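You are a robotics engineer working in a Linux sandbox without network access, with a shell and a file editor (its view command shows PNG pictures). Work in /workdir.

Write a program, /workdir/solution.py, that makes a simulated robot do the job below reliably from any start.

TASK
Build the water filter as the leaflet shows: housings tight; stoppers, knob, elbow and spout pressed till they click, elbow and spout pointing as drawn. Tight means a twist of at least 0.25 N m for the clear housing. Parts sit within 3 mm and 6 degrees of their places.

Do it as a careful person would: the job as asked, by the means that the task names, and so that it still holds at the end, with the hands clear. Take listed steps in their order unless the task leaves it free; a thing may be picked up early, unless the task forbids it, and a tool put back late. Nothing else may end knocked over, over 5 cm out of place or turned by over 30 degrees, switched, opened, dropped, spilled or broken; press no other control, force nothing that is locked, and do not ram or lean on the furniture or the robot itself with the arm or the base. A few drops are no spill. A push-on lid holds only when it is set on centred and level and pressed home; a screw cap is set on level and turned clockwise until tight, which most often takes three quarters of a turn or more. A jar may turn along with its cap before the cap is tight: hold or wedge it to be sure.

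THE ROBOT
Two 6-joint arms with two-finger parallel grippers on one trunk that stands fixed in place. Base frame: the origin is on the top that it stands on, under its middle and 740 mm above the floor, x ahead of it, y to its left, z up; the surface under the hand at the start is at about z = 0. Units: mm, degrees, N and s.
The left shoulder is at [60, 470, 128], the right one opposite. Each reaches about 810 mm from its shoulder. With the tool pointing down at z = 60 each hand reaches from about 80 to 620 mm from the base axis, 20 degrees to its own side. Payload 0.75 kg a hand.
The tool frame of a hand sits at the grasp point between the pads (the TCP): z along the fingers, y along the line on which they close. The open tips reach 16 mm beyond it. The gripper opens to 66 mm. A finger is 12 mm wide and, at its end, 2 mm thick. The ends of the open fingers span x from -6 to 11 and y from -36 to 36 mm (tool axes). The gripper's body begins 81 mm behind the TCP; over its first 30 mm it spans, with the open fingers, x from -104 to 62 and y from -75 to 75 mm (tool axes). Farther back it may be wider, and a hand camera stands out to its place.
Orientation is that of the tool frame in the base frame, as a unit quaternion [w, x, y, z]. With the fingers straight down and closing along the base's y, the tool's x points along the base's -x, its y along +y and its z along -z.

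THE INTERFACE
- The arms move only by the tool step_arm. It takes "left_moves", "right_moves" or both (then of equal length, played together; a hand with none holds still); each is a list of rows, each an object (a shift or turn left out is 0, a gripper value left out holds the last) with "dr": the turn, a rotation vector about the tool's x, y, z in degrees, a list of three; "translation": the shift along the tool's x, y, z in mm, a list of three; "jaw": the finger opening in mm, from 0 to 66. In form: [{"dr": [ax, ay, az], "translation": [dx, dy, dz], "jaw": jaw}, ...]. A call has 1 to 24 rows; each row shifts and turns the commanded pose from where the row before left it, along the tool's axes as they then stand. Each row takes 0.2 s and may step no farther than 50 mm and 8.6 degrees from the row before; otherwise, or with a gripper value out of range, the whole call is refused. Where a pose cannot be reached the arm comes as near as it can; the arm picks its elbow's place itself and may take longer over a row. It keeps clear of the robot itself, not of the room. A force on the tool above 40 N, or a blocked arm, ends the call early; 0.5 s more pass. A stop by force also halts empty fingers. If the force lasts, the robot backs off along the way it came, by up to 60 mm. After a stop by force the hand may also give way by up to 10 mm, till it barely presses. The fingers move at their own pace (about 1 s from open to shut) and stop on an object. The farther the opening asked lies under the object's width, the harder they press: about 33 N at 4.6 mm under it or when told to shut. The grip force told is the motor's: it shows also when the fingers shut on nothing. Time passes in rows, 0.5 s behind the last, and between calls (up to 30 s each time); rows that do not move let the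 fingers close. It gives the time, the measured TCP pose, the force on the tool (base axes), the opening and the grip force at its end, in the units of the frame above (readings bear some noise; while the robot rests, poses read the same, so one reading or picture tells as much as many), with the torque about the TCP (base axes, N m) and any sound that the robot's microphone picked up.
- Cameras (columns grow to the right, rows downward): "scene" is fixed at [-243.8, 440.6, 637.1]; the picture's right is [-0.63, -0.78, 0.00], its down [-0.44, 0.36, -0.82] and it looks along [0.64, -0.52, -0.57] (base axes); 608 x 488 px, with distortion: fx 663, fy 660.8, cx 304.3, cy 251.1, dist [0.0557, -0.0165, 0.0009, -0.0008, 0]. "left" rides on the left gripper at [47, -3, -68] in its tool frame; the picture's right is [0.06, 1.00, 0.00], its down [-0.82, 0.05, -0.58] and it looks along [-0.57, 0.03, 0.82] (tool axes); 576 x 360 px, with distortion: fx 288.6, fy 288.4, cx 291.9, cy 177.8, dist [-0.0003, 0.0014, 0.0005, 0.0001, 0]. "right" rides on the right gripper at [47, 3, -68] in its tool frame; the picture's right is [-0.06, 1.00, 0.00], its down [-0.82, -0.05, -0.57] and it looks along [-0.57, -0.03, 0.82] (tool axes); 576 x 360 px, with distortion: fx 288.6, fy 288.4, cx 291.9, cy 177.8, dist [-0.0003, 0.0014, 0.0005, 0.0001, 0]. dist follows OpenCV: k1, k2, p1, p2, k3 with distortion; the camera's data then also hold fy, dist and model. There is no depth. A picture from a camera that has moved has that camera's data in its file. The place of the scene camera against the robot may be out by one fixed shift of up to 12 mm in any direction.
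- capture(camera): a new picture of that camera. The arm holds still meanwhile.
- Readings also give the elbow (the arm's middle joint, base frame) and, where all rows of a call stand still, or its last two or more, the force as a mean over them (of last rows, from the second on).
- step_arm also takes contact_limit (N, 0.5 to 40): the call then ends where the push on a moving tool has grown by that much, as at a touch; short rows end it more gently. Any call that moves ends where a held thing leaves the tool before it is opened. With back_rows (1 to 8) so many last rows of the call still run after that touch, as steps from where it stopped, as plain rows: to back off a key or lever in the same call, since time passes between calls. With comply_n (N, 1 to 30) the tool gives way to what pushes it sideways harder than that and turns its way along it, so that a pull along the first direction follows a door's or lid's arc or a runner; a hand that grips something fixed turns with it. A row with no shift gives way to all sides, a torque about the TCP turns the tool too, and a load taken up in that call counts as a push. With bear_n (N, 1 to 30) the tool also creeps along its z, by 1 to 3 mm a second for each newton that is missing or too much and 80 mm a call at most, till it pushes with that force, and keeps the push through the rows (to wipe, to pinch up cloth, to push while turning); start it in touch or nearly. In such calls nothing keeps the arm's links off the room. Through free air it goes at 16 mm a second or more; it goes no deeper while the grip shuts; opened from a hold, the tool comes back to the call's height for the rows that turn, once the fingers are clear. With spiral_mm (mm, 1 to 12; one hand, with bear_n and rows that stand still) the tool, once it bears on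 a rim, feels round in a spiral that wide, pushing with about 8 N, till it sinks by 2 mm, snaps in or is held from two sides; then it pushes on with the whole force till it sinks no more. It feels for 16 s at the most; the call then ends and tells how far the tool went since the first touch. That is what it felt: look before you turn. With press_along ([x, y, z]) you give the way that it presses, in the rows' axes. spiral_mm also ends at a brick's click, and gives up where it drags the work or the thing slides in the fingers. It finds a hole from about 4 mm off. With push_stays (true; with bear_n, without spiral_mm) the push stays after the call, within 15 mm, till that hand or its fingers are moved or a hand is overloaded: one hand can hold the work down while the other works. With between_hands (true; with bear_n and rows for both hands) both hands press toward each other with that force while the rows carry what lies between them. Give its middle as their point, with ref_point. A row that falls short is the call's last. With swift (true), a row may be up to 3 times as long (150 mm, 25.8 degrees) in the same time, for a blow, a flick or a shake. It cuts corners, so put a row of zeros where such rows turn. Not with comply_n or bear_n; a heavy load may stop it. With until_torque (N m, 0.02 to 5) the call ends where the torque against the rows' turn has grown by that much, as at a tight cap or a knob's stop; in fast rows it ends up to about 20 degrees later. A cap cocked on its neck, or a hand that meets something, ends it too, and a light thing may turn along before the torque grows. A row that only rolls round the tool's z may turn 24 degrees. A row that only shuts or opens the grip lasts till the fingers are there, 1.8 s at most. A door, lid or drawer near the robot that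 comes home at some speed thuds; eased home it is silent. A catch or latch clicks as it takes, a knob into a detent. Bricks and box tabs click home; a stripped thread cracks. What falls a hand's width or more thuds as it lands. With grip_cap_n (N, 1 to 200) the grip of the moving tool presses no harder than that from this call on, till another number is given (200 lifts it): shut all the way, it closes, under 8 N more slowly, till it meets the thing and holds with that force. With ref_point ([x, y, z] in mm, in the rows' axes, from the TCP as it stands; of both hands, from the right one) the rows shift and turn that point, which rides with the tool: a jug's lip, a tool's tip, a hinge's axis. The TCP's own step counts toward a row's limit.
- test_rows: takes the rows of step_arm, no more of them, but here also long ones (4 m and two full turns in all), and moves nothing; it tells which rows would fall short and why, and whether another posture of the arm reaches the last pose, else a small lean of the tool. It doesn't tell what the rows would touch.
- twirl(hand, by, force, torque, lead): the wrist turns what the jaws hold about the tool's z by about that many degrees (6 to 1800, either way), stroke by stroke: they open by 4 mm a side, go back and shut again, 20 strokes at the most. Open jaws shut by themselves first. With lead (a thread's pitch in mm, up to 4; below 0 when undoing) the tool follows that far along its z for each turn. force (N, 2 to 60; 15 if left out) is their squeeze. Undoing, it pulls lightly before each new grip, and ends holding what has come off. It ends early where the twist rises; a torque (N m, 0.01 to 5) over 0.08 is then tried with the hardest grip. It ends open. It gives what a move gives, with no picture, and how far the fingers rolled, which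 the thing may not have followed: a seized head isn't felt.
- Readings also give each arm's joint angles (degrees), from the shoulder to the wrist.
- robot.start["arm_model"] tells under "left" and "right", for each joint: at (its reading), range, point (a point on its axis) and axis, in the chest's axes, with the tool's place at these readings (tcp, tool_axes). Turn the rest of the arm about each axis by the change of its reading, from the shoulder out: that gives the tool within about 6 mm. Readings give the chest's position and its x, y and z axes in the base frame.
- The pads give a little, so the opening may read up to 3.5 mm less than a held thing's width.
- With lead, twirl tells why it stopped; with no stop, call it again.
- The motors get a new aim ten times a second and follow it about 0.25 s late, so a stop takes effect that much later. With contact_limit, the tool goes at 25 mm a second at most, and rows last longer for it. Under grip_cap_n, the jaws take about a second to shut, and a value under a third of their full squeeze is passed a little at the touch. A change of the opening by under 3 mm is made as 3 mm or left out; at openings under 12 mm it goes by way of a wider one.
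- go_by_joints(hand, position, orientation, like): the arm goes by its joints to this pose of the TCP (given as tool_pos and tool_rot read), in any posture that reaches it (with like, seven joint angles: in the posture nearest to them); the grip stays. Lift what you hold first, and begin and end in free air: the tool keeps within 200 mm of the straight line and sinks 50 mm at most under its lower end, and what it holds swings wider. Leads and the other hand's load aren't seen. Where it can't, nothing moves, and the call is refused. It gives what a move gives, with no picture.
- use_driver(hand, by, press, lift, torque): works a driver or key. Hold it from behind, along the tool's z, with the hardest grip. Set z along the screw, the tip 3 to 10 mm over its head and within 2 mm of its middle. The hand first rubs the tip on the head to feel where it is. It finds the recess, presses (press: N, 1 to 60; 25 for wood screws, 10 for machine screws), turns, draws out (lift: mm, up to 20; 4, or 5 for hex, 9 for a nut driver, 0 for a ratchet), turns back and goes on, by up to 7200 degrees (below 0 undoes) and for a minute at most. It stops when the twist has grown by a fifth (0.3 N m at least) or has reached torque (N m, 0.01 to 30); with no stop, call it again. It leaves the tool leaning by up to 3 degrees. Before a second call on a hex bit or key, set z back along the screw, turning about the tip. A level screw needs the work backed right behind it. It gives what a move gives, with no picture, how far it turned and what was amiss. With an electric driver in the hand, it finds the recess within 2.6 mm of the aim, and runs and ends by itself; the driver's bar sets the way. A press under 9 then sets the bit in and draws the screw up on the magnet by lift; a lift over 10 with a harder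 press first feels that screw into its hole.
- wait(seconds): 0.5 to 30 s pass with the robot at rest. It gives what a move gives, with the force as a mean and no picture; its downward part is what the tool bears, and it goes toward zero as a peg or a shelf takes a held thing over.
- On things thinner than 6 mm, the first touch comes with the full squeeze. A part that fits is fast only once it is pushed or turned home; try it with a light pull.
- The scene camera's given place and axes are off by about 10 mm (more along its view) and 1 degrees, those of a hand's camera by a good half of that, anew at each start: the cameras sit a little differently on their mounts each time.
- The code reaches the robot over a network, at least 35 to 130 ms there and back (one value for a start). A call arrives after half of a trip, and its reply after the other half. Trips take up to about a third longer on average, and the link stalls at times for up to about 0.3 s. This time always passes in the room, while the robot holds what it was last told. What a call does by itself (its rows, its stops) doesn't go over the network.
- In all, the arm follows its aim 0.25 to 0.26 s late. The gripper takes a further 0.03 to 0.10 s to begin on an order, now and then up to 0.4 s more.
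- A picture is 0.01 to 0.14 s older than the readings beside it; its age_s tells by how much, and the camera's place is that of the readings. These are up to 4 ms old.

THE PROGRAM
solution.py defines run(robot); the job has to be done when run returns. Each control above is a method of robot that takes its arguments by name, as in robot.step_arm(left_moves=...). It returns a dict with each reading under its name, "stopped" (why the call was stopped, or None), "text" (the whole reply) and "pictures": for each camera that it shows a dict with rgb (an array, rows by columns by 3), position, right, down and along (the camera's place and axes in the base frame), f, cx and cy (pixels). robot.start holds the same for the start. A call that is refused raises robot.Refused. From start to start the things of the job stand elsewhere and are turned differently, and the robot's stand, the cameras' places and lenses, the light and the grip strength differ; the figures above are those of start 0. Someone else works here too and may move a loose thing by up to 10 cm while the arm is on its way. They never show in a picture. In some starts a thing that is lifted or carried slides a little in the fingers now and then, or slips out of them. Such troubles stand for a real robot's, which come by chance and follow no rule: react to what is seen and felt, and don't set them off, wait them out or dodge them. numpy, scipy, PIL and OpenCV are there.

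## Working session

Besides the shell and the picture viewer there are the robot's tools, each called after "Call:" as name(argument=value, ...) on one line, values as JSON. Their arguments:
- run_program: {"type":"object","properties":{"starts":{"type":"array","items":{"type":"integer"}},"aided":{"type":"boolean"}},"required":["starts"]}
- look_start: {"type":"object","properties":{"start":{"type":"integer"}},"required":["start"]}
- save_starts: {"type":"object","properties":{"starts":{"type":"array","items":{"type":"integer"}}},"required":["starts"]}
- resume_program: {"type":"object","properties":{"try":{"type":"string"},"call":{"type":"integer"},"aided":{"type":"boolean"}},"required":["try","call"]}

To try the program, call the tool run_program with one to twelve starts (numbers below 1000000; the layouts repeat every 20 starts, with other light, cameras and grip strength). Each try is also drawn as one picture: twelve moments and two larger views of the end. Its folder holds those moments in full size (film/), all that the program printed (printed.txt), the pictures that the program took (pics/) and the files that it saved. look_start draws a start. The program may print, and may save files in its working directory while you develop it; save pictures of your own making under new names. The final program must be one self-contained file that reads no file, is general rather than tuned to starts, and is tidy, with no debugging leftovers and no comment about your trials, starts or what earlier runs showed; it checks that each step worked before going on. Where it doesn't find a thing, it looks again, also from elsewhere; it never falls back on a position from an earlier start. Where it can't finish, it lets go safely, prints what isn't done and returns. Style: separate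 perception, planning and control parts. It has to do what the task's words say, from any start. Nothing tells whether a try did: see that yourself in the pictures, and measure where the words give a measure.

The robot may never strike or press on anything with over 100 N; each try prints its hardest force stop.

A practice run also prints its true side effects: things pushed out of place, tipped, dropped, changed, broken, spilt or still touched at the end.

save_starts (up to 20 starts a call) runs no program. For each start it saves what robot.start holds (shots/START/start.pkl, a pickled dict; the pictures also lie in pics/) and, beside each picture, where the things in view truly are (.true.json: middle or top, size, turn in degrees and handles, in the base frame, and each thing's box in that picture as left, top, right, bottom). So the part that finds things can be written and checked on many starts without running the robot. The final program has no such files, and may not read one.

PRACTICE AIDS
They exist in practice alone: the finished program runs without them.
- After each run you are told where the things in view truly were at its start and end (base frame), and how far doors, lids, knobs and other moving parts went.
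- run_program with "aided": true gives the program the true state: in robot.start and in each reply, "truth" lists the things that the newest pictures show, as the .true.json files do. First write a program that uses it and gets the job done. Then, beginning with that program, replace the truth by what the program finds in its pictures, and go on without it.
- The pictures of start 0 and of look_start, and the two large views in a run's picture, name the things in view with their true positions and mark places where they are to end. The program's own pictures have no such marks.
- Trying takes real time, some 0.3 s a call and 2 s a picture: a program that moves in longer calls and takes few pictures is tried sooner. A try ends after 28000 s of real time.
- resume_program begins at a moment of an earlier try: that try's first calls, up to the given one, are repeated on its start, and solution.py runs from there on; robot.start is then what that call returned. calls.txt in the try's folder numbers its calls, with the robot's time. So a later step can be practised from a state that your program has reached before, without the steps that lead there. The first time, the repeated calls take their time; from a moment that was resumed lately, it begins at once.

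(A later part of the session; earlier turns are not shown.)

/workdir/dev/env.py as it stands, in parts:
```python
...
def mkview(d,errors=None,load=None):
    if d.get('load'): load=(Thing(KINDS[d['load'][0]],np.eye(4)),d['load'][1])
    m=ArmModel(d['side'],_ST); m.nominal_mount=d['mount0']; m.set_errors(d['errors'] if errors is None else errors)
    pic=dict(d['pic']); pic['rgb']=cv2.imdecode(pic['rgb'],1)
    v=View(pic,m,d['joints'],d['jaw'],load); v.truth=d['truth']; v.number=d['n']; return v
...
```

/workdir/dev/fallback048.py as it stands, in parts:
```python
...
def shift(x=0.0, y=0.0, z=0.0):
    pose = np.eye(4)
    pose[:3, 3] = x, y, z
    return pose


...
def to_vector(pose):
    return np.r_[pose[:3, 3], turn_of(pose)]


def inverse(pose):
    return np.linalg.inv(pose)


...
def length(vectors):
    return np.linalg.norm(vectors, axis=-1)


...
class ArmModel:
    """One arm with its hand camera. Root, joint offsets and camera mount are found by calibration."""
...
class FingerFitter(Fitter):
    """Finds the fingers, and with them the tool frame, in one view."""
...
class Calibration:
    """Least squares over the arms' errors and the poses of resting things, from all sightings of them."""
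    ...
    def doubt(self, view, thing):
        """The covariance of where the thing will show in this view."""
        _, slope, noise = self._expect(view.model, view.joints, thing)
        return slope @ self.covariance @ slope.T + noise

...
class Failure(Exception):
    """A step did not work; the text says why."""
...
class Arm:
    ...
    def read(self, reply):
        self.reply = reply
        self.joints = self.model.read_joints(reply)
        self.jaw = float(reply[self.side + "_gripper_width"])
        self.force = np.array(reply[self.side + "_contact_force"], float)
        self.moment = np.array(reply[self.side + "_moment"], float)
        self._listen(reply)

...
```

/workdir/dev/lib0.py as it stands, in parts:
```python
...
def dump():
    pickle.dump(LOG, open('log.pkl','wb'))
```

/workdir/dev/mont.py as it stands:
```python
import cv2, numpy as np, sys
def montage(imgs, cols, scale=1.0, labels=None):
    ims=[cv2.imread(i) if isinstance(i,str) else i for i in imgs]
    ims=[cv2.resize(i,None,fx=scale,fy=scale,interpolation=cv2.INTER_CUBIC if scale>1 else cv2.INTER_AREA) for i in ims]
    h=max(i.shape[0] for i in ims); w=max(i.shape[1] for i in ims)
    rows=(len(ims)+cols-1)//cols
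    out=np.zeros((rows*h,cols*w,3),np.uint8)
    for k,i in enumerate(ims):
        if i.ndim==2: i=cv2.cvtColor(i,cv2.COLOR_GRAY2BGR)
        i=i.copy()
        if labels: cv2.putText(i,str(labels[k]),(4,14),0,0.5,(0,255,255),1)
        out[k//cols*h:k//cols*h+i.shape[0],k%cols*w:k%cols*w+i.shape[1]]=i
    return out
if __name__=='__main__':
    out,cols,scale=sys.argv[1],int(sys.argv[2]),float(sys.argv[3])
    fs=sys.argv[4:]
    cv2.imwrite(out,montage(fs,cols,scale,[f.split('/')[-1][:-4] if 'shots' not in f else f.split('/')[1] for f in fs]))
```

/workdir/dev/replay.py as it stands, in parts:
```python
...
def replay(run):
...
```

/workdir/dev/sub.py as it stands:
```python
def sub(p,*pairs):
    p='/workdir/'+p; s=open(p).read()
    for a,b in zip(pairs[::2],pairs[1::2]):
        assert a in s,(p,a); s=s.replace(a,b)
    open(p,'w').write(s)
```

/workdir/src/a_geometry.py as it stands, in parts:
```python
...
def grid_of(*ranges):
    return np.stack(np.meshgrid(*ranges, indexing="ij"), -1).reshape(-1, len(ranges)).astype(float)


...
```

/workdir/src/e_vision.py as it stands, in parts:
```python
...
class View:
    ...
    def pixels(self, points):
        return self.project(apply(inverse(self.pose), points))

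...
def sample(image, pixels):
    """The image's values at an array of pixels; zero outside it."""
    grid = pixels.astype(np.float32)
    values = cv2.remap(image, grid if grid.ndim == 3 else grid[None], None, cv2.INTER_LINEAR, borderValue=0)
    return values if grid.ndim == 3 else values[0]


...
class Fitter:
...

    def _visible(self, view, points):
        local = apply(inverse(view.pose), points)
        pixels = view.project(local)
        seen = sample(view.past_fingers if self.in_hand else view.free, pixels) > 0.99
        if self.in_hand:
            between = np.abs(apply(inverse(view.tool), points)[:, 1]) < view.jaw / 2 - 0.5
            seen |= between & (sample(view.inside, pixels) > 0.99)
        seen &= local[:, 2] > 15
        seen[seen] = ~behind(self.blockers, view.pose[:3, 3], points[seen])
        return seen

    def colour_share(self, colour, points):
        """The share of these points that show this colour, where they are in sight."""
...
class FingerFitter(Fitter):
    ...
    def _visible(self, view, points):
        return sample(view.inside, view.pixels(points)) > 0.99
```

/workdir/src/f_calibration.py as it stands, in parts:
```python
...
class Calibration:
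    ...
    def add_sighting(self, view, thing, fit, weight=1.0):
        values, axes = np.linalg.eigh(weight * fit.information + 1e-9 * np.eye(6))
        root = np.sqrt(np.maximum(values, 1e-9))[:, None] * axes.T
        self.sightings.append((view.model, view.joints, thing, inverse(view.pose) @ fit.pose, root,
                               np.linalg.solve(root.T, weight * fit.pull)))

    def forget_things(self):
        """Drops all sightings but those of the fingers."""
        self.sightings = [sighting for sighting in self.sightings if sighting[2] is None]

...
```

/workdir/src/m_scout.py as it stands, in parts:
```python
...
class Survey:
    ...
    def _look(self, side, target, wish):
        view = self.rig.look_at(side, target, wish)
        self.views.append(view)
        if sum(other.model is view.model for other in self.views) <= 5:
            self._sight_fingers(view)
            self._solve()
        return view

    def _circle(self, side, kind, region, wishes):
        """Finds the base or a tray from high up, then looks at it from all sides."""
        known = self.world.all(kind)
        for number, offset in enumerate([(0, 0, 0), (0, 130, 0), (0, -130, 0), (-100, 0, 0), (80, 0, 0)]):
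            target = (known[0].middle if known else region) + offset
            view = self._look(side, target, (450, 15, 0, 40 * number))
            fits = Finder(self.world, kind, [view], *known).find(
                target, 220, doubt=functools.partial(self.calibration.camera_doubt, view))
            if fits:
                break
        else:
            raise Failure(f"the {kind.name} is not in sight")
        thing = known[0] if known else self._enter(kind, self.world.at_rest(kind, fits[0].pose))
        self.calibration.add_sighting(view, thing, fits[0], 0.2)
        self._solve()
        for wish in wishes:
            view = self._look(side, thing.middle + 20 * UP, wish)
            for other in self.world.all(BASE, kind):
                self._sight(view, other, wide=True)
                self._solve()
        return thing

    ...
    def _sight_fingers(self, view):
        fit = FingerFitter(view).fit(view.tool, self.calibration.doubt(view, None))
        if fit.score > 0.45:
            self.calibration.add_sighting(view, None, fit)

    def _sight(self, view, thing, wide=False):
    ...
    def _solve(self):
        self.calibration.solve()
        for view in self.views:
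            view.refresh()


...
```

```bash
cd /workdir && cat > /tmp/a.py <<'E'
exec(open('/workdir/dev/env.py').read())
import os
rows=[]; firsts=[]
for r in sorted(os.listdir('runs')):
    p=f'runs/{r}/views.pkl'
    if not os.path.exists(p) or int(r[:3])<26: continue
    f=open(p,'rb'); V=[]
    try:
        for i in range(26): V.append(pickle.load(f))
    except Exception: pass
    if len(V)<20 or V[0]['call']>5 if V and 'call' in V[0] else True: continue
    for s in('left','right'):
        ds=[d for d in V if d['side']==s]
        rows.append(ds[-1]['errors']); firsts.append((r,s,ds[:5],ds[-1]['errors']))
rows=np.array(rows); print(len(rows)); print(rows.mean(0)); print(rows.std(0)); print(np.abs(rows).max(0))
pickle.dump(firsts,open('/tmp/firsts.pkl','wb'))
for r,s,ds,E in firsts:
    m=ArmModel(s,_ST); C=Calibration([m]); sc=[]
    for d in ds[:3]:
        v=mkview(d,np.zeros(18)); C=Calibration([v.model]); f=FingerFitter(v).fit(v.tool,C.doubt(v,None)); sc.append(f.score)
    print(r,s,np.round(sc,2),E[12:])
E
python3 /tmp/a.py
```

```text
204
[-0.26 -0.33 -0.23 -0.04 -0.25  0.01  0.07  0.23 -0.06 -0.1  -0.08  0.2   0.5   0.23 -0.03 -0.05  0.06 -0.01]
[1.19 1.7  2.21 0.37 0.46 0.12 0.74 0.5  0.36 2.51 1.31 2.18 3.32 3.5  7.16 0.37 0.34 0.34]
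[ 3.46  5.72 12.51  1.9   1.36  0.28  1.78  1.46  0.91  5.83  3.47  7.77  9.09 12.38 18.53  0.93  1.13  0.98]
026_start100 left [0.96 0.97 0.97] [0. 0. 0. 0. 0. 0.]
026_start100 right [0.96 0.97 0.98] [0. 0. 0. 0. 0. 0.]
026_start102 left [0.97 0.96 0.96] [0. 0. 0. 0. 0. 0.]
026_start102 right [0.98 0.97 0.97] [0. 0. 0. 0. 0. 0.]
026_start103 left [0.92 0.98 0.97] [0. 0. 0. 0. 0. 0.]
026_start103 right [0.95 0.96 0.92] [0. 0. 0. 0. 0. 0.]
026_start105 left [0.96 0.93 0.95] [0. 0. 0. 0. 0. 0.]
026_start105 right [0.99 0.94 0.88] [0. 0. 0. 0. 0. 0.]
026_start109 left [0.95 0.96 0.96] [0. 0. 0. 0. 0. 0.]
026_start109 right [0.98 0.98 0.96] [0. 0. 0. 0. 0. 0.]
026_start110 left [0.95 0.97 0.98] [0. 0. 0. 0. 0. 0.]
026_start110 right [0.98 0.91 0.94] [0. 0. 0. 0. 0. 0.]
026_start117 left [0.95 0.96 0.97] [0. 0. 0. 0. 0. 0.]
026_start117 right [0.99 0.95 0.91] [0. 0. 0. 0. 0. 0.]
026_start118 left [0.96 0.98 0.87] [0. 0. 0. 0. 0. 0.]
026_start118 right [0.93 0.98 0.98] [0. 0. 0. 0. 0. 0.]
027_start1 left [0.96 0.94 0.98] [-3.55  0.47 -4.39  0.05  0.29 -0.43]
027_start1 right [0.98 0.94 0.95] [ 3.11  2.58 -3.6  -0.18  0.03 -0.09]
029_start1 left [0.97 0.97 0.98] [-3.58  0.41 -4.37  0.01  0.31 -0.42]
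029_start1 right [0.97 0.94 0.94] [ 3.06  2.62 -3.58 -0.14  0.05 -0.08]
030_start0 left [0.97 0.93 0.97] [  6.15  -1.93 -10.07  -0.08   0.1   -0.45]
030_start0 right [0.97 0.87 0.95] [ 2.22  0.65  2.59  0.42 -0.05 -0.09]
030_start3 left [0.97 0.97 0.98] [-3.34 -2.43 -7.01 -0.23  0.08 -0.25]
030_start3 right [0.96 0.97 0.96] [ 5.82 -2.48  5.61 -0.68 -0.49 -0.42]
030_start8 left [0.98 0.95 0.95] [ 1.1   5.13  7.77  0.34  0.28 -0.02]
030_start8 right [0.96 0.97 0.98] [-2.35  3.86  4.99 -0.15  0.48  0.12]
031_start13 left [0.98 0.97 0.96] [ 0.91 -0.3   7.13  0.59 -0.21 -0.65]
031_start13 right [0.97 0.96 0.96] [ 8.89 -1.37  5.18 -0.21 -0.52 -0.09]
031_start17 left [0.98 0.95 0.98] [ 0.78  3.22  6.7   0.57  0.   -0.25]
031_start17 right [0.98 0.97 0.9 ] [ -2.74  -2.44 -12.61  -0.52  -0.03  -0.25]
031_start2 left [0.98 0.94 0.97] [-1.29 -1.28 -5.57 -0.09  0.56  0.24]
031_start2 right [0.97 0.96 0.99] [ 4.41 -2.93 -3.93  0.65  0.11  0.01]
031_start5 left [0.97 0.99 0.99] [ 0.74  0.3   4.31  0.21 -0.07 -0.39]
031_start5 right [0.98 0.92 0.9 ] [ 0.83  1.41 -4.12  0.37 -0.16 -0.29]
031_start9 left [0.95 0.99 0.98] [-5.56 -1.2  12.28 -0.13  0.39 -0.6 ]
031_start9 right [0.97 0.97 0.94] [-1.03  2.37 -5.79  0.31  0.38 -0.2 ]
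032_start22 left [0.97 0.94 0.97] [  4.82  -4.66 -11.48  -0.51   0.03   0.11]
032_start22 right [0.97 0.96 0.98] [ -3.2    0.57 -11.25  -0.57  -0.23   0.34]
032_start24 left [0.93 0.99 0.99] [ 6.51  1.86 -5.25 -0.13 -0.01 -0.01]
032_start24 right [0.98 0.94 0.94] [ 1.22  3.31 16.27 -0.47 -0.31  0.1 ]
032_start27 left [0.96 0.94 0.99] [-4.61  3.31 -7.56  0.23 -0.22 -0.34]
032_start27 right [0.99 0.95 0.94] [ 4.55 -0.91  9.96 -0.12 -0.29  0.46]
032_start32 left [0.98 0.96 0.97] [ 3.43  0.85  0.47 -0.4   0.55 -0.98]
032_start32 right [0.96 0.95 0.89] [-4.56 -0.8  -1.01  0.07  0.16  0.05]
032_start34 left [0.98 0.93 0.9 ] [  1.68   5.99 -18.31   0.55   0.36  -0.  ]
032_start34 right [0.95 0.71 0.69] [ 1.84  1.09 18.48 -0.35 -0.34 -0.01]
032_start35 left [0.97 0.93 0.96] [-3.63  0.02 -1.    0.17  0.03  0.12]
032_start35 right [0.94 0.93 0.92] [ 1.71 -3.94 -3.27 -0.22  0.2  -0.22]
032_start38 left [0.98 0.93 0.96] [-3.62 -3.02 -3.6   0.51  0.21 -0.49]
032_start38 right [0.98 0.56 0.71] [ 1.89  0.97 17.33  0.15 -0.19  0.6 ]
033_start25 left [0.98 0.98 0.99] [-0.27 -0.83 -5.71  0.81 -0.41 -0.2 ]
033_start25 right [0.98 0.9  0.94] [-1.39 -3.24 -5.33  0.43  0.03 -0.04]
033_start26 left [0.97 0.98 0.99] [ 2.7  -2.55 -7.81 -0.19  0.45 -0.42]
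033_start26 right [0.99 0.96 0.94] [-2.21 -7.65  0.9   0.52 -0.17  0.48]
033_start31 left [0.98 0.98 0.97] [-0.81  3.72 -4.86 -0.16 -0.08  0.67]
033_start31 right [0.97 0.96 0.95] [-0.86 -2.81 -1.2   0.04 -0.2   0.16]
033_start33 left [0.94 0.97 0.94] [ 2.65 -9.18 -2.2  -0.57  0.72 -0.47]
033_start33 right [0.98 0.92 0.94] [  2.84   6.26 -10.42   0.4    0.41   0.33]
033_start36 left [0.98 0.94 0.99] [ 2.72  0.65 11.14  0.04 -0.18 -0.17]
033_start36 right [0.99 0.86 0.96] [ 0.17 -0.42 -1.18  0.01  0.09  0.41]
033_start39 left [0.97 0.98 0.98] [ 2.3   2.64 -2.95 -0.09  0.13 -0.16]
033_start39 right [0.97 0.97 0.9 ] [-2.84 -5.38  6.45 -0.09  0.23  0.06]
035_start25 left [0.99 0.96 0.99] [-0.47 -0.85 -5.68  0.81 -0.29 -0.15]
035_start25 right [0.98 0.93 0.96] [-1.43 -3.25 -5.34  0.42  0.06 -0.02]
035_start26 left [0.98 0.98 0.99] [ 2.69 -2.6  -7.81 -0.23  0.45 -0.42]
035_start26 right [0.98 0.98 0.91] [-2.22 -7.77  0.95  0.45 -0.16  0.49]
036_start20 left [0.93 0.98 0.87] [ 3.19 -6.75 12.   -0.8   0.06 -0.7 ]
036_start20 right [0.93 0.97 0.98] [-3.6   1.75 -2.13  0.16  0.07  0.28]
036_start21 left [0.97 0.9  0.97] [-1.23 -1.92  4.72  0.01  1.06 -0.42]
036_start21 right [0.97 0.94 0.9 ] [ 2.99  0.6  -4.92 -0.   -0.19  0.03]
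036_start23 left [0.96 0.97 0.99] [-6.05 -1.1   3.38  0.04  0.16  0.24]
036_start23 right [0.97 0.96 0.96] [  5.24   0.68 -11.4    0.33  -0.14  -0.17]
036_start28 left [0.96 0.89 0.98] [ 5.26 -0.01  0.31 -0.74  0.03 -0.27]
036_start28 right [0.98 0.96 0.96] [-0.46  5.66 -0.27 -0.48  0.61 -0.38]
036_start29 left [0.94 0.98 0.98] [ 2.92 -2.22  2.13  0.55  0.42  0.37]
036_start29 right [0.96 0.97 0.97] [-0.5  -2.78 -4.06 -0.03  0.53  0.03]
036_start37 left [0.99 0.96 0.99] [-5.89  2.55 -0.26 -0.22  0.18 -0.  ]
036_start37 right [0.94 0.91 0.87] [ 1.21  1.02  0.62 -0.42 -0.25 -0.19]
037_start23 left [0.97 0.98 0.98] [-6.02 -1.17  3.35 -0.02  0.15  0.24]
037_start23 right [0.96 0.95 0.95] [  5.32   0.72 -11.4    0.35  -0.18  -0.19]
037_start25 left [0.99 0.96 0.98] [-0.38 -0.83 -5.68  0.82 -0.34 -0.17]
037_start25 right [0.98 0.95 0.97] [-1.47 -3.28 -5.33  0.4   0.09 -0.01]
037_start31 left [0.98 0.98 0.97] [-0.97  3.69 -4.85 -0.18  0.01  0.73]
037_start31 right [0.97 0.96 0.97] [-0.89 -2.81 -1.19  0.04 -0.18  0.17]
037_start33 left [0.95 0.97 0.96] [ 2.59 -9.15 -2.21 -0.54  0.76 -0.45]
037_start33 right [0.97 0.94 0.96] [  2.84   6.25 -10.4    0.4    0.4    0.32]
038_start60 left [0.98 0.98 0.95] [-5.96  7.5   7.02 -0.29 -0.17  0.29]
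038_start60 right [0.96 0.93 0.95] [-2.26 -0.47 -5.68 -0.11  0.27 -0.25]
038_start61 left [0.95 0.94 0.98] [-0.98  2.07 -4.41  0.16 -0.02 -0.45]
038_start61 right [0.9  0.95 0.94] [-7.41 -4.82  7.14 -0.8   0.03  0.  ]
038_start65 left [0.96 0.96 0.98] [-3.63  6.   -3.36  0.44  0.06 -0.03]
038_start65 right [0.97 0.9  0.91] [-2.67  7.37  8.24  0.01 -0.52  0.88]
038_start69 left [0.98 0.98 0.96] [ 6.14 -0.56 10.4  -0.03 -0.03  0.17]
038_start69 right [0.97 0.92 0.94] [ 9.09 -5.98  3.85 -0.55 -0.01  0.41]
038_start70 left [0.98 0.96 0.98] [ 3.09  3.73  0.27  0.14 -0.3  -0.16]
038_start70 right [0.98 0.94 0.96] [ 7.06 -1.02 -0.8  -0.39  0.24  0.15]
038_start71 left [0.97 0.98 0.97] [ 0.2  -3.93  6.64 -0.   -0.13 -0.5 ]
038_start71 right [0.97 0.93 0.92] [ 3.15  7.1   4.07 -0.07  0.12 -0.29]
038_start73 left [0.95 0.97 0.98] [-5.2  -2.85  2.32  0.3   0.33  0.12]
038_start73 right [0.99 0.97 0.97] [-2.98  2.4  -2.44 -0.24  0.16  0.35]
038_start76 left [0.98 0.96 0.99] [-1.57  4.5  -4.18  0.46 -0.02  0.09]
038_start76 right [0.98 0.9  0.95] [-2.39 -1.2  -8.35  0.69  0.12  0.92]
039_start20 left [0.96 0.98 0.9 ] [ 3.2  -6.77 11.98 -0.82  0.03 -0.73]
039_start20 right [0.94 0.96 0.98] [-3.53  1.8  -2.1   0.22  0.02  0.26]
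039_start22 left [0.98 0.94 0.97] [  4.98  -4.61 -11.46  -0.48  -0.07   0.06]
039_start22 right [0.97 0.95 0.99] [ -3.18   0.67 -11.3   -0.52  -0.24   0.33]
039_start28 left [0.95 0.9  0.98] [ 5.29  0.01  0.28 -0.74  0.01 -0.28]
039_start28 right [0.98 0.96 0.97] [-0.51  5.62 -0.3  -0.51  0.65 -0.36]
039_start30 left [0.93 0.95 0.98] [ 2.4   3.63  7.51 -0.3   0.28 -0.54]
039_start30 right [0.98 0.93 0.95] [-2.82 -0.22  4.1  -0.15  0.43  0.56]
039_start31 left [0.97 0.98 0.98] [-0.94  3.66 -4.86 -0.2  -0.    0.72]
039_start31 right [0.97 0.96 0.95] [-0.92 -2.78 -1.17  0.07 -0.16  0.19]
039_start34 left [0.98 0.96 0.89] [  1.62   5.98 -18.32   0.54   0.39   0.01]
039_start34 right [0.93 0.68 0.67] [ 1.89  1.01 18.53 -0.4  -0.38 -0.03]
039_start37 left [0.99 0.97 0.99] [-5.99  2.55 -0.24 -0.22  0.25  0.04]
039_start37 right [0.97 0.91 0.86] [ 1.31  1.08  0.56 -0.41 -0.32 -0.23]
039_start39 left [0.99 0.97 0.97] [ 2.2   2.63 -2.93 -0.1   0.2  -0.13]
039_start39 right [0.97 0.97 0.88] [-2.84 -5.44  6.45 -0.13  0.22  0.05]
040_start80 left [0.99 0.95 0.96] [ 3.5   3.77  0.27 -0.18  0.29 -0.02]
040_start80 right [0.96 0.95 0.95] [ 3.21  2.59 -1.23 -0.08  0.05 -0.3 ]
040_start84 left [0.98 0.98 0.99] [-0.71  0.28 10.96 -0.19 -0.35  0.4 ]
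040_start84 right [0.97 0.97 0.97] [ 1.29  3.02 -1.64 -0.22 -0.19  0.19]
040_start87 left [0.96 0.97 0.98] [ 3.39 -2.78 -1.82  0.46  0.46 -0.56]
040_start87 right [0.99 0.94 0.95] [ 4.58 -2.1  -1.69  0.18  0.14  0.61]
040_start88 left [0.98 0.96 0.95] [-0.93  3.33 -3.18  0.16  0.49 -0.34]
040_start88 right [0.98 0.92 0.95] [ 8.54 -2.52  5.73 -0.17  0.56 -0.1 ]
040_start90 left [0.95 0.96 0.97] [ -1.82   3.38 -10.8    0.38   0.34  -0.36]
040_start90 right [0.97 0.93 0.96] [ 2.38  1.16 -7.77  0.06  0.15 -0.08]
040_start94 left [0.97 0.98 0.98] [ 2.14 -0.35 17.42 -0.65  0.88 -0.18]
040_start94 right [0.97 0.97 0.97] [ 4.11  2.91 -2.43  0.79  0.47 -0.42]
040_start97 left [0.96 0.98 0.98] [-0.8   6.44 12.35 -0.43 -0.05  0.07]
040_start97 right [0.99 0.93 0.89] [-6.24 -0.5  -6.38 -0.16 -0.52  0.53]
040_start99 left [0.95 0.95 0.97] [-1.39  6.13  6.4  -0.39  0.12  0.11]
040_start99 right [0.98 0.99 0.94] [-0.31 -0.72  6.94  0.63 -0.29 -0.08]
042_start121 left [0.94 0.96 0.99] [  2.93  -2.58 -10.12  -0.03  -0.22  -0.13]
042_start121 right [0.98 0.92 0.96] [ 6.24 -1.84 -1.56  0.2   1.12 -0.1 ]
042_start122 left [0.96 0.97 0.97] [ 1.55 -2.6   0.07 -0.93  0.25  0.27]
042_start122 right [0.98 0.98 0.96] [-0.3   1.32  7.13  0.2   0.08 -0.02]
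042_start123 left [0.98 0.98 0.97] [-0.28  7.97  6.56 -0.51  0.27  0.8 ]
042_start123 right [0.96 0.98 0.98] [ 0.17  5.23 12.34 -0.16 -0.32  0.32]
042_start125 left [0.96 0.96 0.98] [ 2.62 -1.71  4.87 -0.01  0.29 -0.32]
042_start125 right [0.98 0.92 0.91] [-3.37 -2.13 -9.06 -0.43 -0.67 -0.05]
042_start126 left [0.95 0.97 0.98] [ 4.76  4.86  3.77 -0.17 -0.05  0.07]
042_start126 right [0.98 0.97 0.92] [ -0.16  -2.51 -15.27  -0.14   0.02   0.33]
042_start129 left [0.98 0.96 0.98] [ 6.17  0.93  0.32 -0.01  0.04  0.17]
042_start129 right [0.97 0.95 0.97] [ 3.82 -0.13 -5.25 -0.51  0.09  0.33]
042_start131 left [0.96 0.98 0.97] [ 0.65 -2.88  0.12 -0.74 -0.05 -0.69]
042_start131 right [0.97 0.92 0.96] [ 0.96 -6.48 -5.03 -0.5  -0.75 -0.23]
042_start132 left [0.94 0.94 0.99] [ 3.59  3.09 -5.86  0.54  0.22  0.02]
042_start132 right [0.98 0.83 0.87] [-1.88 -1.58 -6.34 -0.52 -0.23 -0.2 ]
043_start121 left [0.96 0.97 0.99] [  2.94  -2.54 -10.17  -0.03  -0.22  -0.13]
043_start121 right [0.97 0.91 0.96] [ 6.23 -1.78 -1.62  0.22  1.13 -0.09]
043_start126 left [0.96 0.98 0.98] [ 4.69  4.8   3.78 -0.21  0.    0.09]
043_start126 right [0.97 0.98 0.93] [ -0.19  -2.41 -15.29  -0.07   0.04   0.33]
043_start129 left [0.98 0.97 0.97] [ 6.17  0.93  0.33 -0.01  0.05  0.19]
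043_start129 right [0.98 0.96 0.96] [ 3.68 -0.12 -5.27 -0.5   0.18  0.38]
043_start131 left [0.96 0.98 0.97] [ 0.58 -2.87  0.11 -0.74  0.   -0.66]
043_start131 right [0.97 0.88 0.94] [ 0.81 -6.43 -5.01 -0.44 -0.65 -0.19]
043_start80 left [0.98 0.92 0.96] [ 3.38  3.79  0.22 -0.2   0.38  0.05]
043_start80 right [0.96 0.95 0.94] [ 3.24  2.61 -1.23 -0.06  0.04 -0.31]
043_start88 left [0.98 0.94 0.92] [-0.91  3.23 -3.1   0.13  0.47 -0.35]
043_start88 right [0.98 0.99 0.95] [ 8.54 -2.52  5.73 -0.17  0.56 -0.1 ]
043_start90 left [0.95 0.97 0.98] [ -1.87   3.36 -10.74   0.38   0.37  -0.35]
043_start90 right [0.97 0.92 0.97] [ 2.3   1.1  -7.75  0.03  0.21 -0.06]
043_start94 left [0.96 0.98 0.96] [ 2.06 -0.34 17.43 -0.64  0.95 -0.15]
043_start94 right [0.97 0.98 0.98] [ 4.18  3.   -2.51  0.81  0.43 -0.44]
044_start133 left [0.73 0.34 0.97] [ 2.95  9.08 14.86 -0.22 -0.07 -0.37]
044_start133 right [0.97 0.92 0.95] [-3.05 -3.2   9.92 -0.11 -0.42  0.16]
044_start135 left [0.96 0.96 0.96] [-0.07  0.85  7.23  0.44 -0.3  -0.28]
044_start135 right [0.98 0.97 0.94] [-3.76 -0.01  5.17  0.05 -0.16  0.4 ]
044_start136 left [0.97 0.92 0.98] [-6.62  0.9   5.02 -0.82 -0.44 -0.46]
044_start136 right [0.96 0.96 0.93] [ 0.68 -5.91 -1.34 -0.51 -0.27  0.59]
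044_start138 left [0.97 0.98 0.91] [ 1.75 -0.22 -0.38  0.31 -0.59 -0.03]
044_start138 right [0.95 0.98 0.97] [-3.7  -3.2   1.42  0.32  0.06  0.02]
044_start140 left [0.97 0.98 0.98] [-2.07 -1.55 -1.61 -0.69 -0.33 -0.63]
044_start140 right [0.95 0.96 0.96] [ 4.74 -3.91 -3.84 -0.02  0.2   0.61]
044_start148 left [0.96 0.92 0.98] [ 0.88 -3.38  2.4  -0.04 -0.29  0.13]
044_start148 right [0.98 0.97 0.95] [  1.42  -2.51 -10.21   0.21  -0.36   0.47]
044_start150 left [0.98 0.98 0.99] [-3.92  3.61  3.29 -0.3  -0.27 -0.03]
044_start150 right [0.97 0.97 0.97] [ 1.56  1.91  9.93 -0.36  0.46  0.54]
044_start154 left [0.98 0.96 0.96] [-8.02  5.69  1.95 -0.01  0.31  0.17]
044_start154 right [0.98 0.97 0.99] [ 3.89  4.73 -2.23  0.27 -0.55  0.29]
047_start171 left [0.9  0.98 0.96] [-2.46 -0.21 12.43  0.22 -0.06 -0.48]
047_start171 right [0.98 0.96 0.93] [-3.92 -1.44 10.43  0.01 -0.02  0.3 ]
047_start172 left [0.99 0.96 0.98] [ 2.18  3.27  8.15 -0.22 -0.03 -0.07]
047_start172 right [0.98 0.9  0.78] [-3.15 -1.87 -4.22  0.6   0.24 -0.18]
047_start177 left [0.95 0.96 0.99] [ 3.05  7.16 -3.32  0.38  0.04  0.17]
047_start177 right [0.95 0.93 0.94] [ 1.72 -2.23 -2.33 -0.18  0.33 -0.31]
047_start178 left [0.97 0.98 0.92] [-1.09  0.03  0.54 -0.27 -0.16  0.74]
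047_start178 right [0.96 0.96 0.97] [-3.21  1.98 -0.79 -0.08  0.07  0.21]
047_start179 left [0.96 0.98 0.96] [-1.45 -6.31  9.64 -0.51  0.17  0.07]
047_start179 right [0.99 0.98 0.98] [ 1.74 -3.7  11.33 -0.09  0.18  0.32]
047_start180 left [0.98 0.98 0.97] [-2.67  5.13  5.33 -0.19 -0.1   0.61]
047_start180 right [0.95 0.97 0.97] [ 1.5  -2.67 -7.32 -0.13  0.01  0.09]
047_start186 left [0.94 0.97 0.99] [-3.42 12.38  2.19 -0.42 -0.12 -0.25]
047_start186 right [0.97 0.97 0.93] [-1.13 -0.42  0.97 -0.44 -0.58  0.28]
047_start189 left [0.98 0.92 0.95] [-0.89  5.19 -3.25 -0.04  0.51  0.12]
047_start189 right [0.97 0.98 0.96] [-1.79 -0.66  7.18 -0.03 -0.34 -0.19]
049_start199 left [0.98 0.98 0.96] [ 0.8   0.08 -0.85 -0.36  0.71 -0.17]
049_start199 right [0.97 0.96 0.88] [-3.58  0.35 16.32 -0.03  0.22  0.31]
049_start213 left [0.94 0.94 0.95] [ 4.27 -1.17 -9.49 -0.11  0.96 -0.19]
049_start213 right [0.97 0.96 0.97] [ 0.82 -2.61 12.67  0.11 -0.13  0.57]
049_start215 left [0.66 0.53 0.91] [ 5.91  3.88  5.05 -0.54 -0.9  -0.32]
049_start215 right [0.97 0.96 0.96] [  0.79   2.74 -13.51   0.4   -0.13   0.59]
```

```bash
cd /workdir && cat > /tmp/a.py <<'E'
exec(open('/workdir/dev/env.py').read())
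firsts=pickle.load(open('/tmp/firsts.pkl','rb'))
def find_fingers(view,cov):
    fitter=FingerFitter(view)
    best=None
    for depth in (0,10,-10,20,-20,30,-30):
        g=shift(*depth*view.pose[:3,2])@view.tool
        fit=fitter.fit(g,cov)
        if best is None or fit.score>best.score: best=fit
        if best.score>0.88: break
    return best
r,s,ds,E=[f for f in firsts if f[0]=='049_start215' and f[1]=='left'][0]
for d in ds:
    v=mkview(d,np.zeros(18)); C=Calibration([v.model]); t=time.time(); f=find_fingers(v,C.doubt(v,None)); print(f.score,f.count,to_vector(inverse(v.model.mount)@inverse(f.pose)@v.pose),time.time()-t)
rng=np.random.default_rng(1); seen=set(); out=[]
for r,s,ds,E in firsts[16:]:
    key=(r.split('_')[1],s)
    if key in seen or key==('start215','left'): continue
    seen.add(key)
    for d in ds[:3]:
        e=np.zeros(18); off=rng.normal(size=6)*ARM_SPREADS[12:]*(2,2,2,1,1,1); e[12:]=E[12:]-off
        v=mkview(d,e); C=Calibration([v.model]); f=find_fingers(v,C.doubt(v,None))
        got=to_vector(inverse(v.model.mount)@inverse(f.pose)@v.pose)
        out.append((f.score,f.count,length((got-off)[:3]),length((off/ARM_SPREADS[12:])[:3])))
out=np.array(out); bad=out[:,2]>3
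print(len(out),bad.sum()); print(out[bad]); print(np.sort(out[~bad,0])[:20], np.sort(out[~bad,1])[:10])
E
python3 /tmp/a.py
```

```text
0.9770856088984109 168 [-1.57 -0.04 19.47 -0.54  0.22 -0.32] 0.1021268367767334
0.9689883883719989 169 [-1.59 -0.02 19.47 -0.5   0.24 -0.29] 0.09820795059204102
0.906775948300669 169 [-1.44  0.02 19.46 -0.47  0.15 -0.3 ] 0.04680895805358887
0.9187207975601349 169 [-1.44  0.02 19.44 -0.49  0.15 -0.29] 0.09703516960144043
0.9356496352553784 169 [-1.47 -0.03 19.49 -0.51  0.19 -0.27] 0.0969700813293457
429 25
[[  0.33 102.    34.78   6.62]
 [  0.67 147.    10.     4.84]
 [  0.48 126.    23.13   5.75]
 [  0.4  108.    27.23   5.6 ]
 [  0.33 103.    38.19   8.22]
 [  0.73 126.    12.21   4.52]
 [  0.6  132.     5.54   8.16]
 [  0.63 142.    20.56   4.77]
 [  0.55 132.    13.78   5.36]
 [  0.62 159.    12.03   4.56]
 [  0.64 132.     7.79   6.4 ]
 [  0.55 147.     9.24   4.8 ]
 [  0.64 126.     4.97   5.85]
 [  0.54 126.     9.01   4.2 ]
 [  0.57 142.    10.06   4.65]
 [  0.47 170.    16.61   6.1 ]
 [  0.63 149.    10.76   6.09]
 [  0.55 120.    16.54   5.96]
 [  0.6  165.    11.72   4.46]
 [  0.71 144.     6.25   4.43]
 [  0.33 125.    16.12   6.35]
 [  0.65 163.    14.27   4.88]
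 [  0.56 114.    37.53   7.74]
 [  0.44  88.    41.54   7.52]
 [  0.57  77.    55.2    6.84]]
[0.8  0.81 0.85 0.86 0.87 0.87 0.88 0.88 0.89 0.89 0.89 0.89 0.9  0.9  0.9  0.9  0.9  0.9  0.9  0.9 ] [126. 126. 126. 126. 126. 126. 126. 126. 126. 126.]
```

```bash
cd /workdir && cat > /tmp/e.py <<'E'
exec(open('/workdir/dev/sub.py').read())
sub('src/e_vision.py','''    def _visible(self, view, points):
        return sample(view.inside, view.pixels(points)) > 0.99
''','''    def _visible(self, view, points):
        return sample(view.inside, view.pixels(points)) > 0.99

    def find(self, covariance):
        """A fit that both fingers bear out, or None. The camera may sit far from where it is said to."""
        view, moves = self.views[0], grid_of((-10, 0, 10), (-10, 0, 10), (-24, -12, 0, 12, 24))
        for move in moves[np.argsort(length(moves * (2, 2, 1)))]:
            fit = self.fit(shift(*view.pose[:3, :3] @ move) @ view.tool, covariance)
            if fit.score > 0.8:
                return fit
        return None
''')
sub('src/m_scout.py','''        if sum(other.model is view.model for other in self.views) <= 5:
            self._sight_fingers(view)
            self._solve()
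        return view
''','''        if self.calibration.finger_sightings(view.model) < 5:
            self._sight_fingers(view)
        return view
''','''        fit = FingerFitter(view).fit(view.tool, self.calibration.doubt(view, None))
        if fit.score > 0.45:
            self.calibration.add_sighting(view, None, fit)
''','''        fit = FingerFitter(view).find(self.calibration.doubt(view, None))
        if fit:
            self.calibration.add_sighting(view, None, fit)
            self._solve()
''','''            if fits:
                break
        else:
            raise Failure(f"the {kind.name} is not in sight")
''','''            if fits and self.calibration.finger_sightings(view.model):
                break
        else:
            raise Failure(f"the {kind.name} or the {side} hand's fingers are not in sight")
''')
sub('src/f_calibration.py','''    def forget_things(self):
''','''    def finger_sightings(self, model):
        return sum(sighting[0] is model and sighting[2] is None for sighting in self.sightings)

    def forget_things(self):
''')
E
python3 /tmp/e.py; grep -n "def grid_of" -A4 src/a_geometry.py; python3 dev/replay.py 049_start215 049_start199 2>&1 | cut -c1-600; python3 - <<'E'
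import pickle,numpy as np
np.set_printoptions(precision=1,suppress=True,linewidth=200)
print(pickle.load(open('/workdir/runs/049_start215/replay.pkl','rb'))[0])
E
df -h /workdir | tail -1
```

```text
76:def grid_of(*ranges):
77-    return np.stack(np.meshgrid(*ranges, indexing="ij"), -1).reshape(-1, len(ranges)).astype(float)
78-
79-
80-def blend(start, end, share):
049_start215 54s base [1.12] 2s | left tr [0.96] 2s | white c [1.08] 4s | black c [1.11] 1s | orange  [1.1] 1s | ring [1.0, 1.0, 0.95] 2s | stopper [1.06, 1.04, 0.87] 3s | base [1.06] 1s | right t [1.04] 1s | housing [1.08, 1.02, 0.97] 6s | drip ca [1.0] 2s | knob [0.85] 2s | spout [1.08] 15s | elbow [0.82] 3s
Traceback (most recent call last):
  File "/workdir/dev/replay.py", line 28, in <module>
    for r in sys.argv[1:]: S=replay(r if '_' in r else '026_start'+r)
                             ~~~~~~^^^^^^^^^^^^^^^^^^^^^^^^^^^^^^^^^^
  File "/workdir/dev/replay.py", line 20, in replay
    c=[t for t in T if t['name'] in NAMES and globals()[NAMES[t['name']]] is th.kind]
                                              ~~~~~~~~~^^^^^^^^^^^^^^^^^^
KeyError: 'SEDIMENT'
/dev/vda        252G  4.0G   78G   5% /Traceback (most recent call last):
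  File "<stdin>", line 3, in <module>
FileNotFoundError: [Errno 2] No such file or directory: '/workdir/runs/049_start215/replay.pkl'
```

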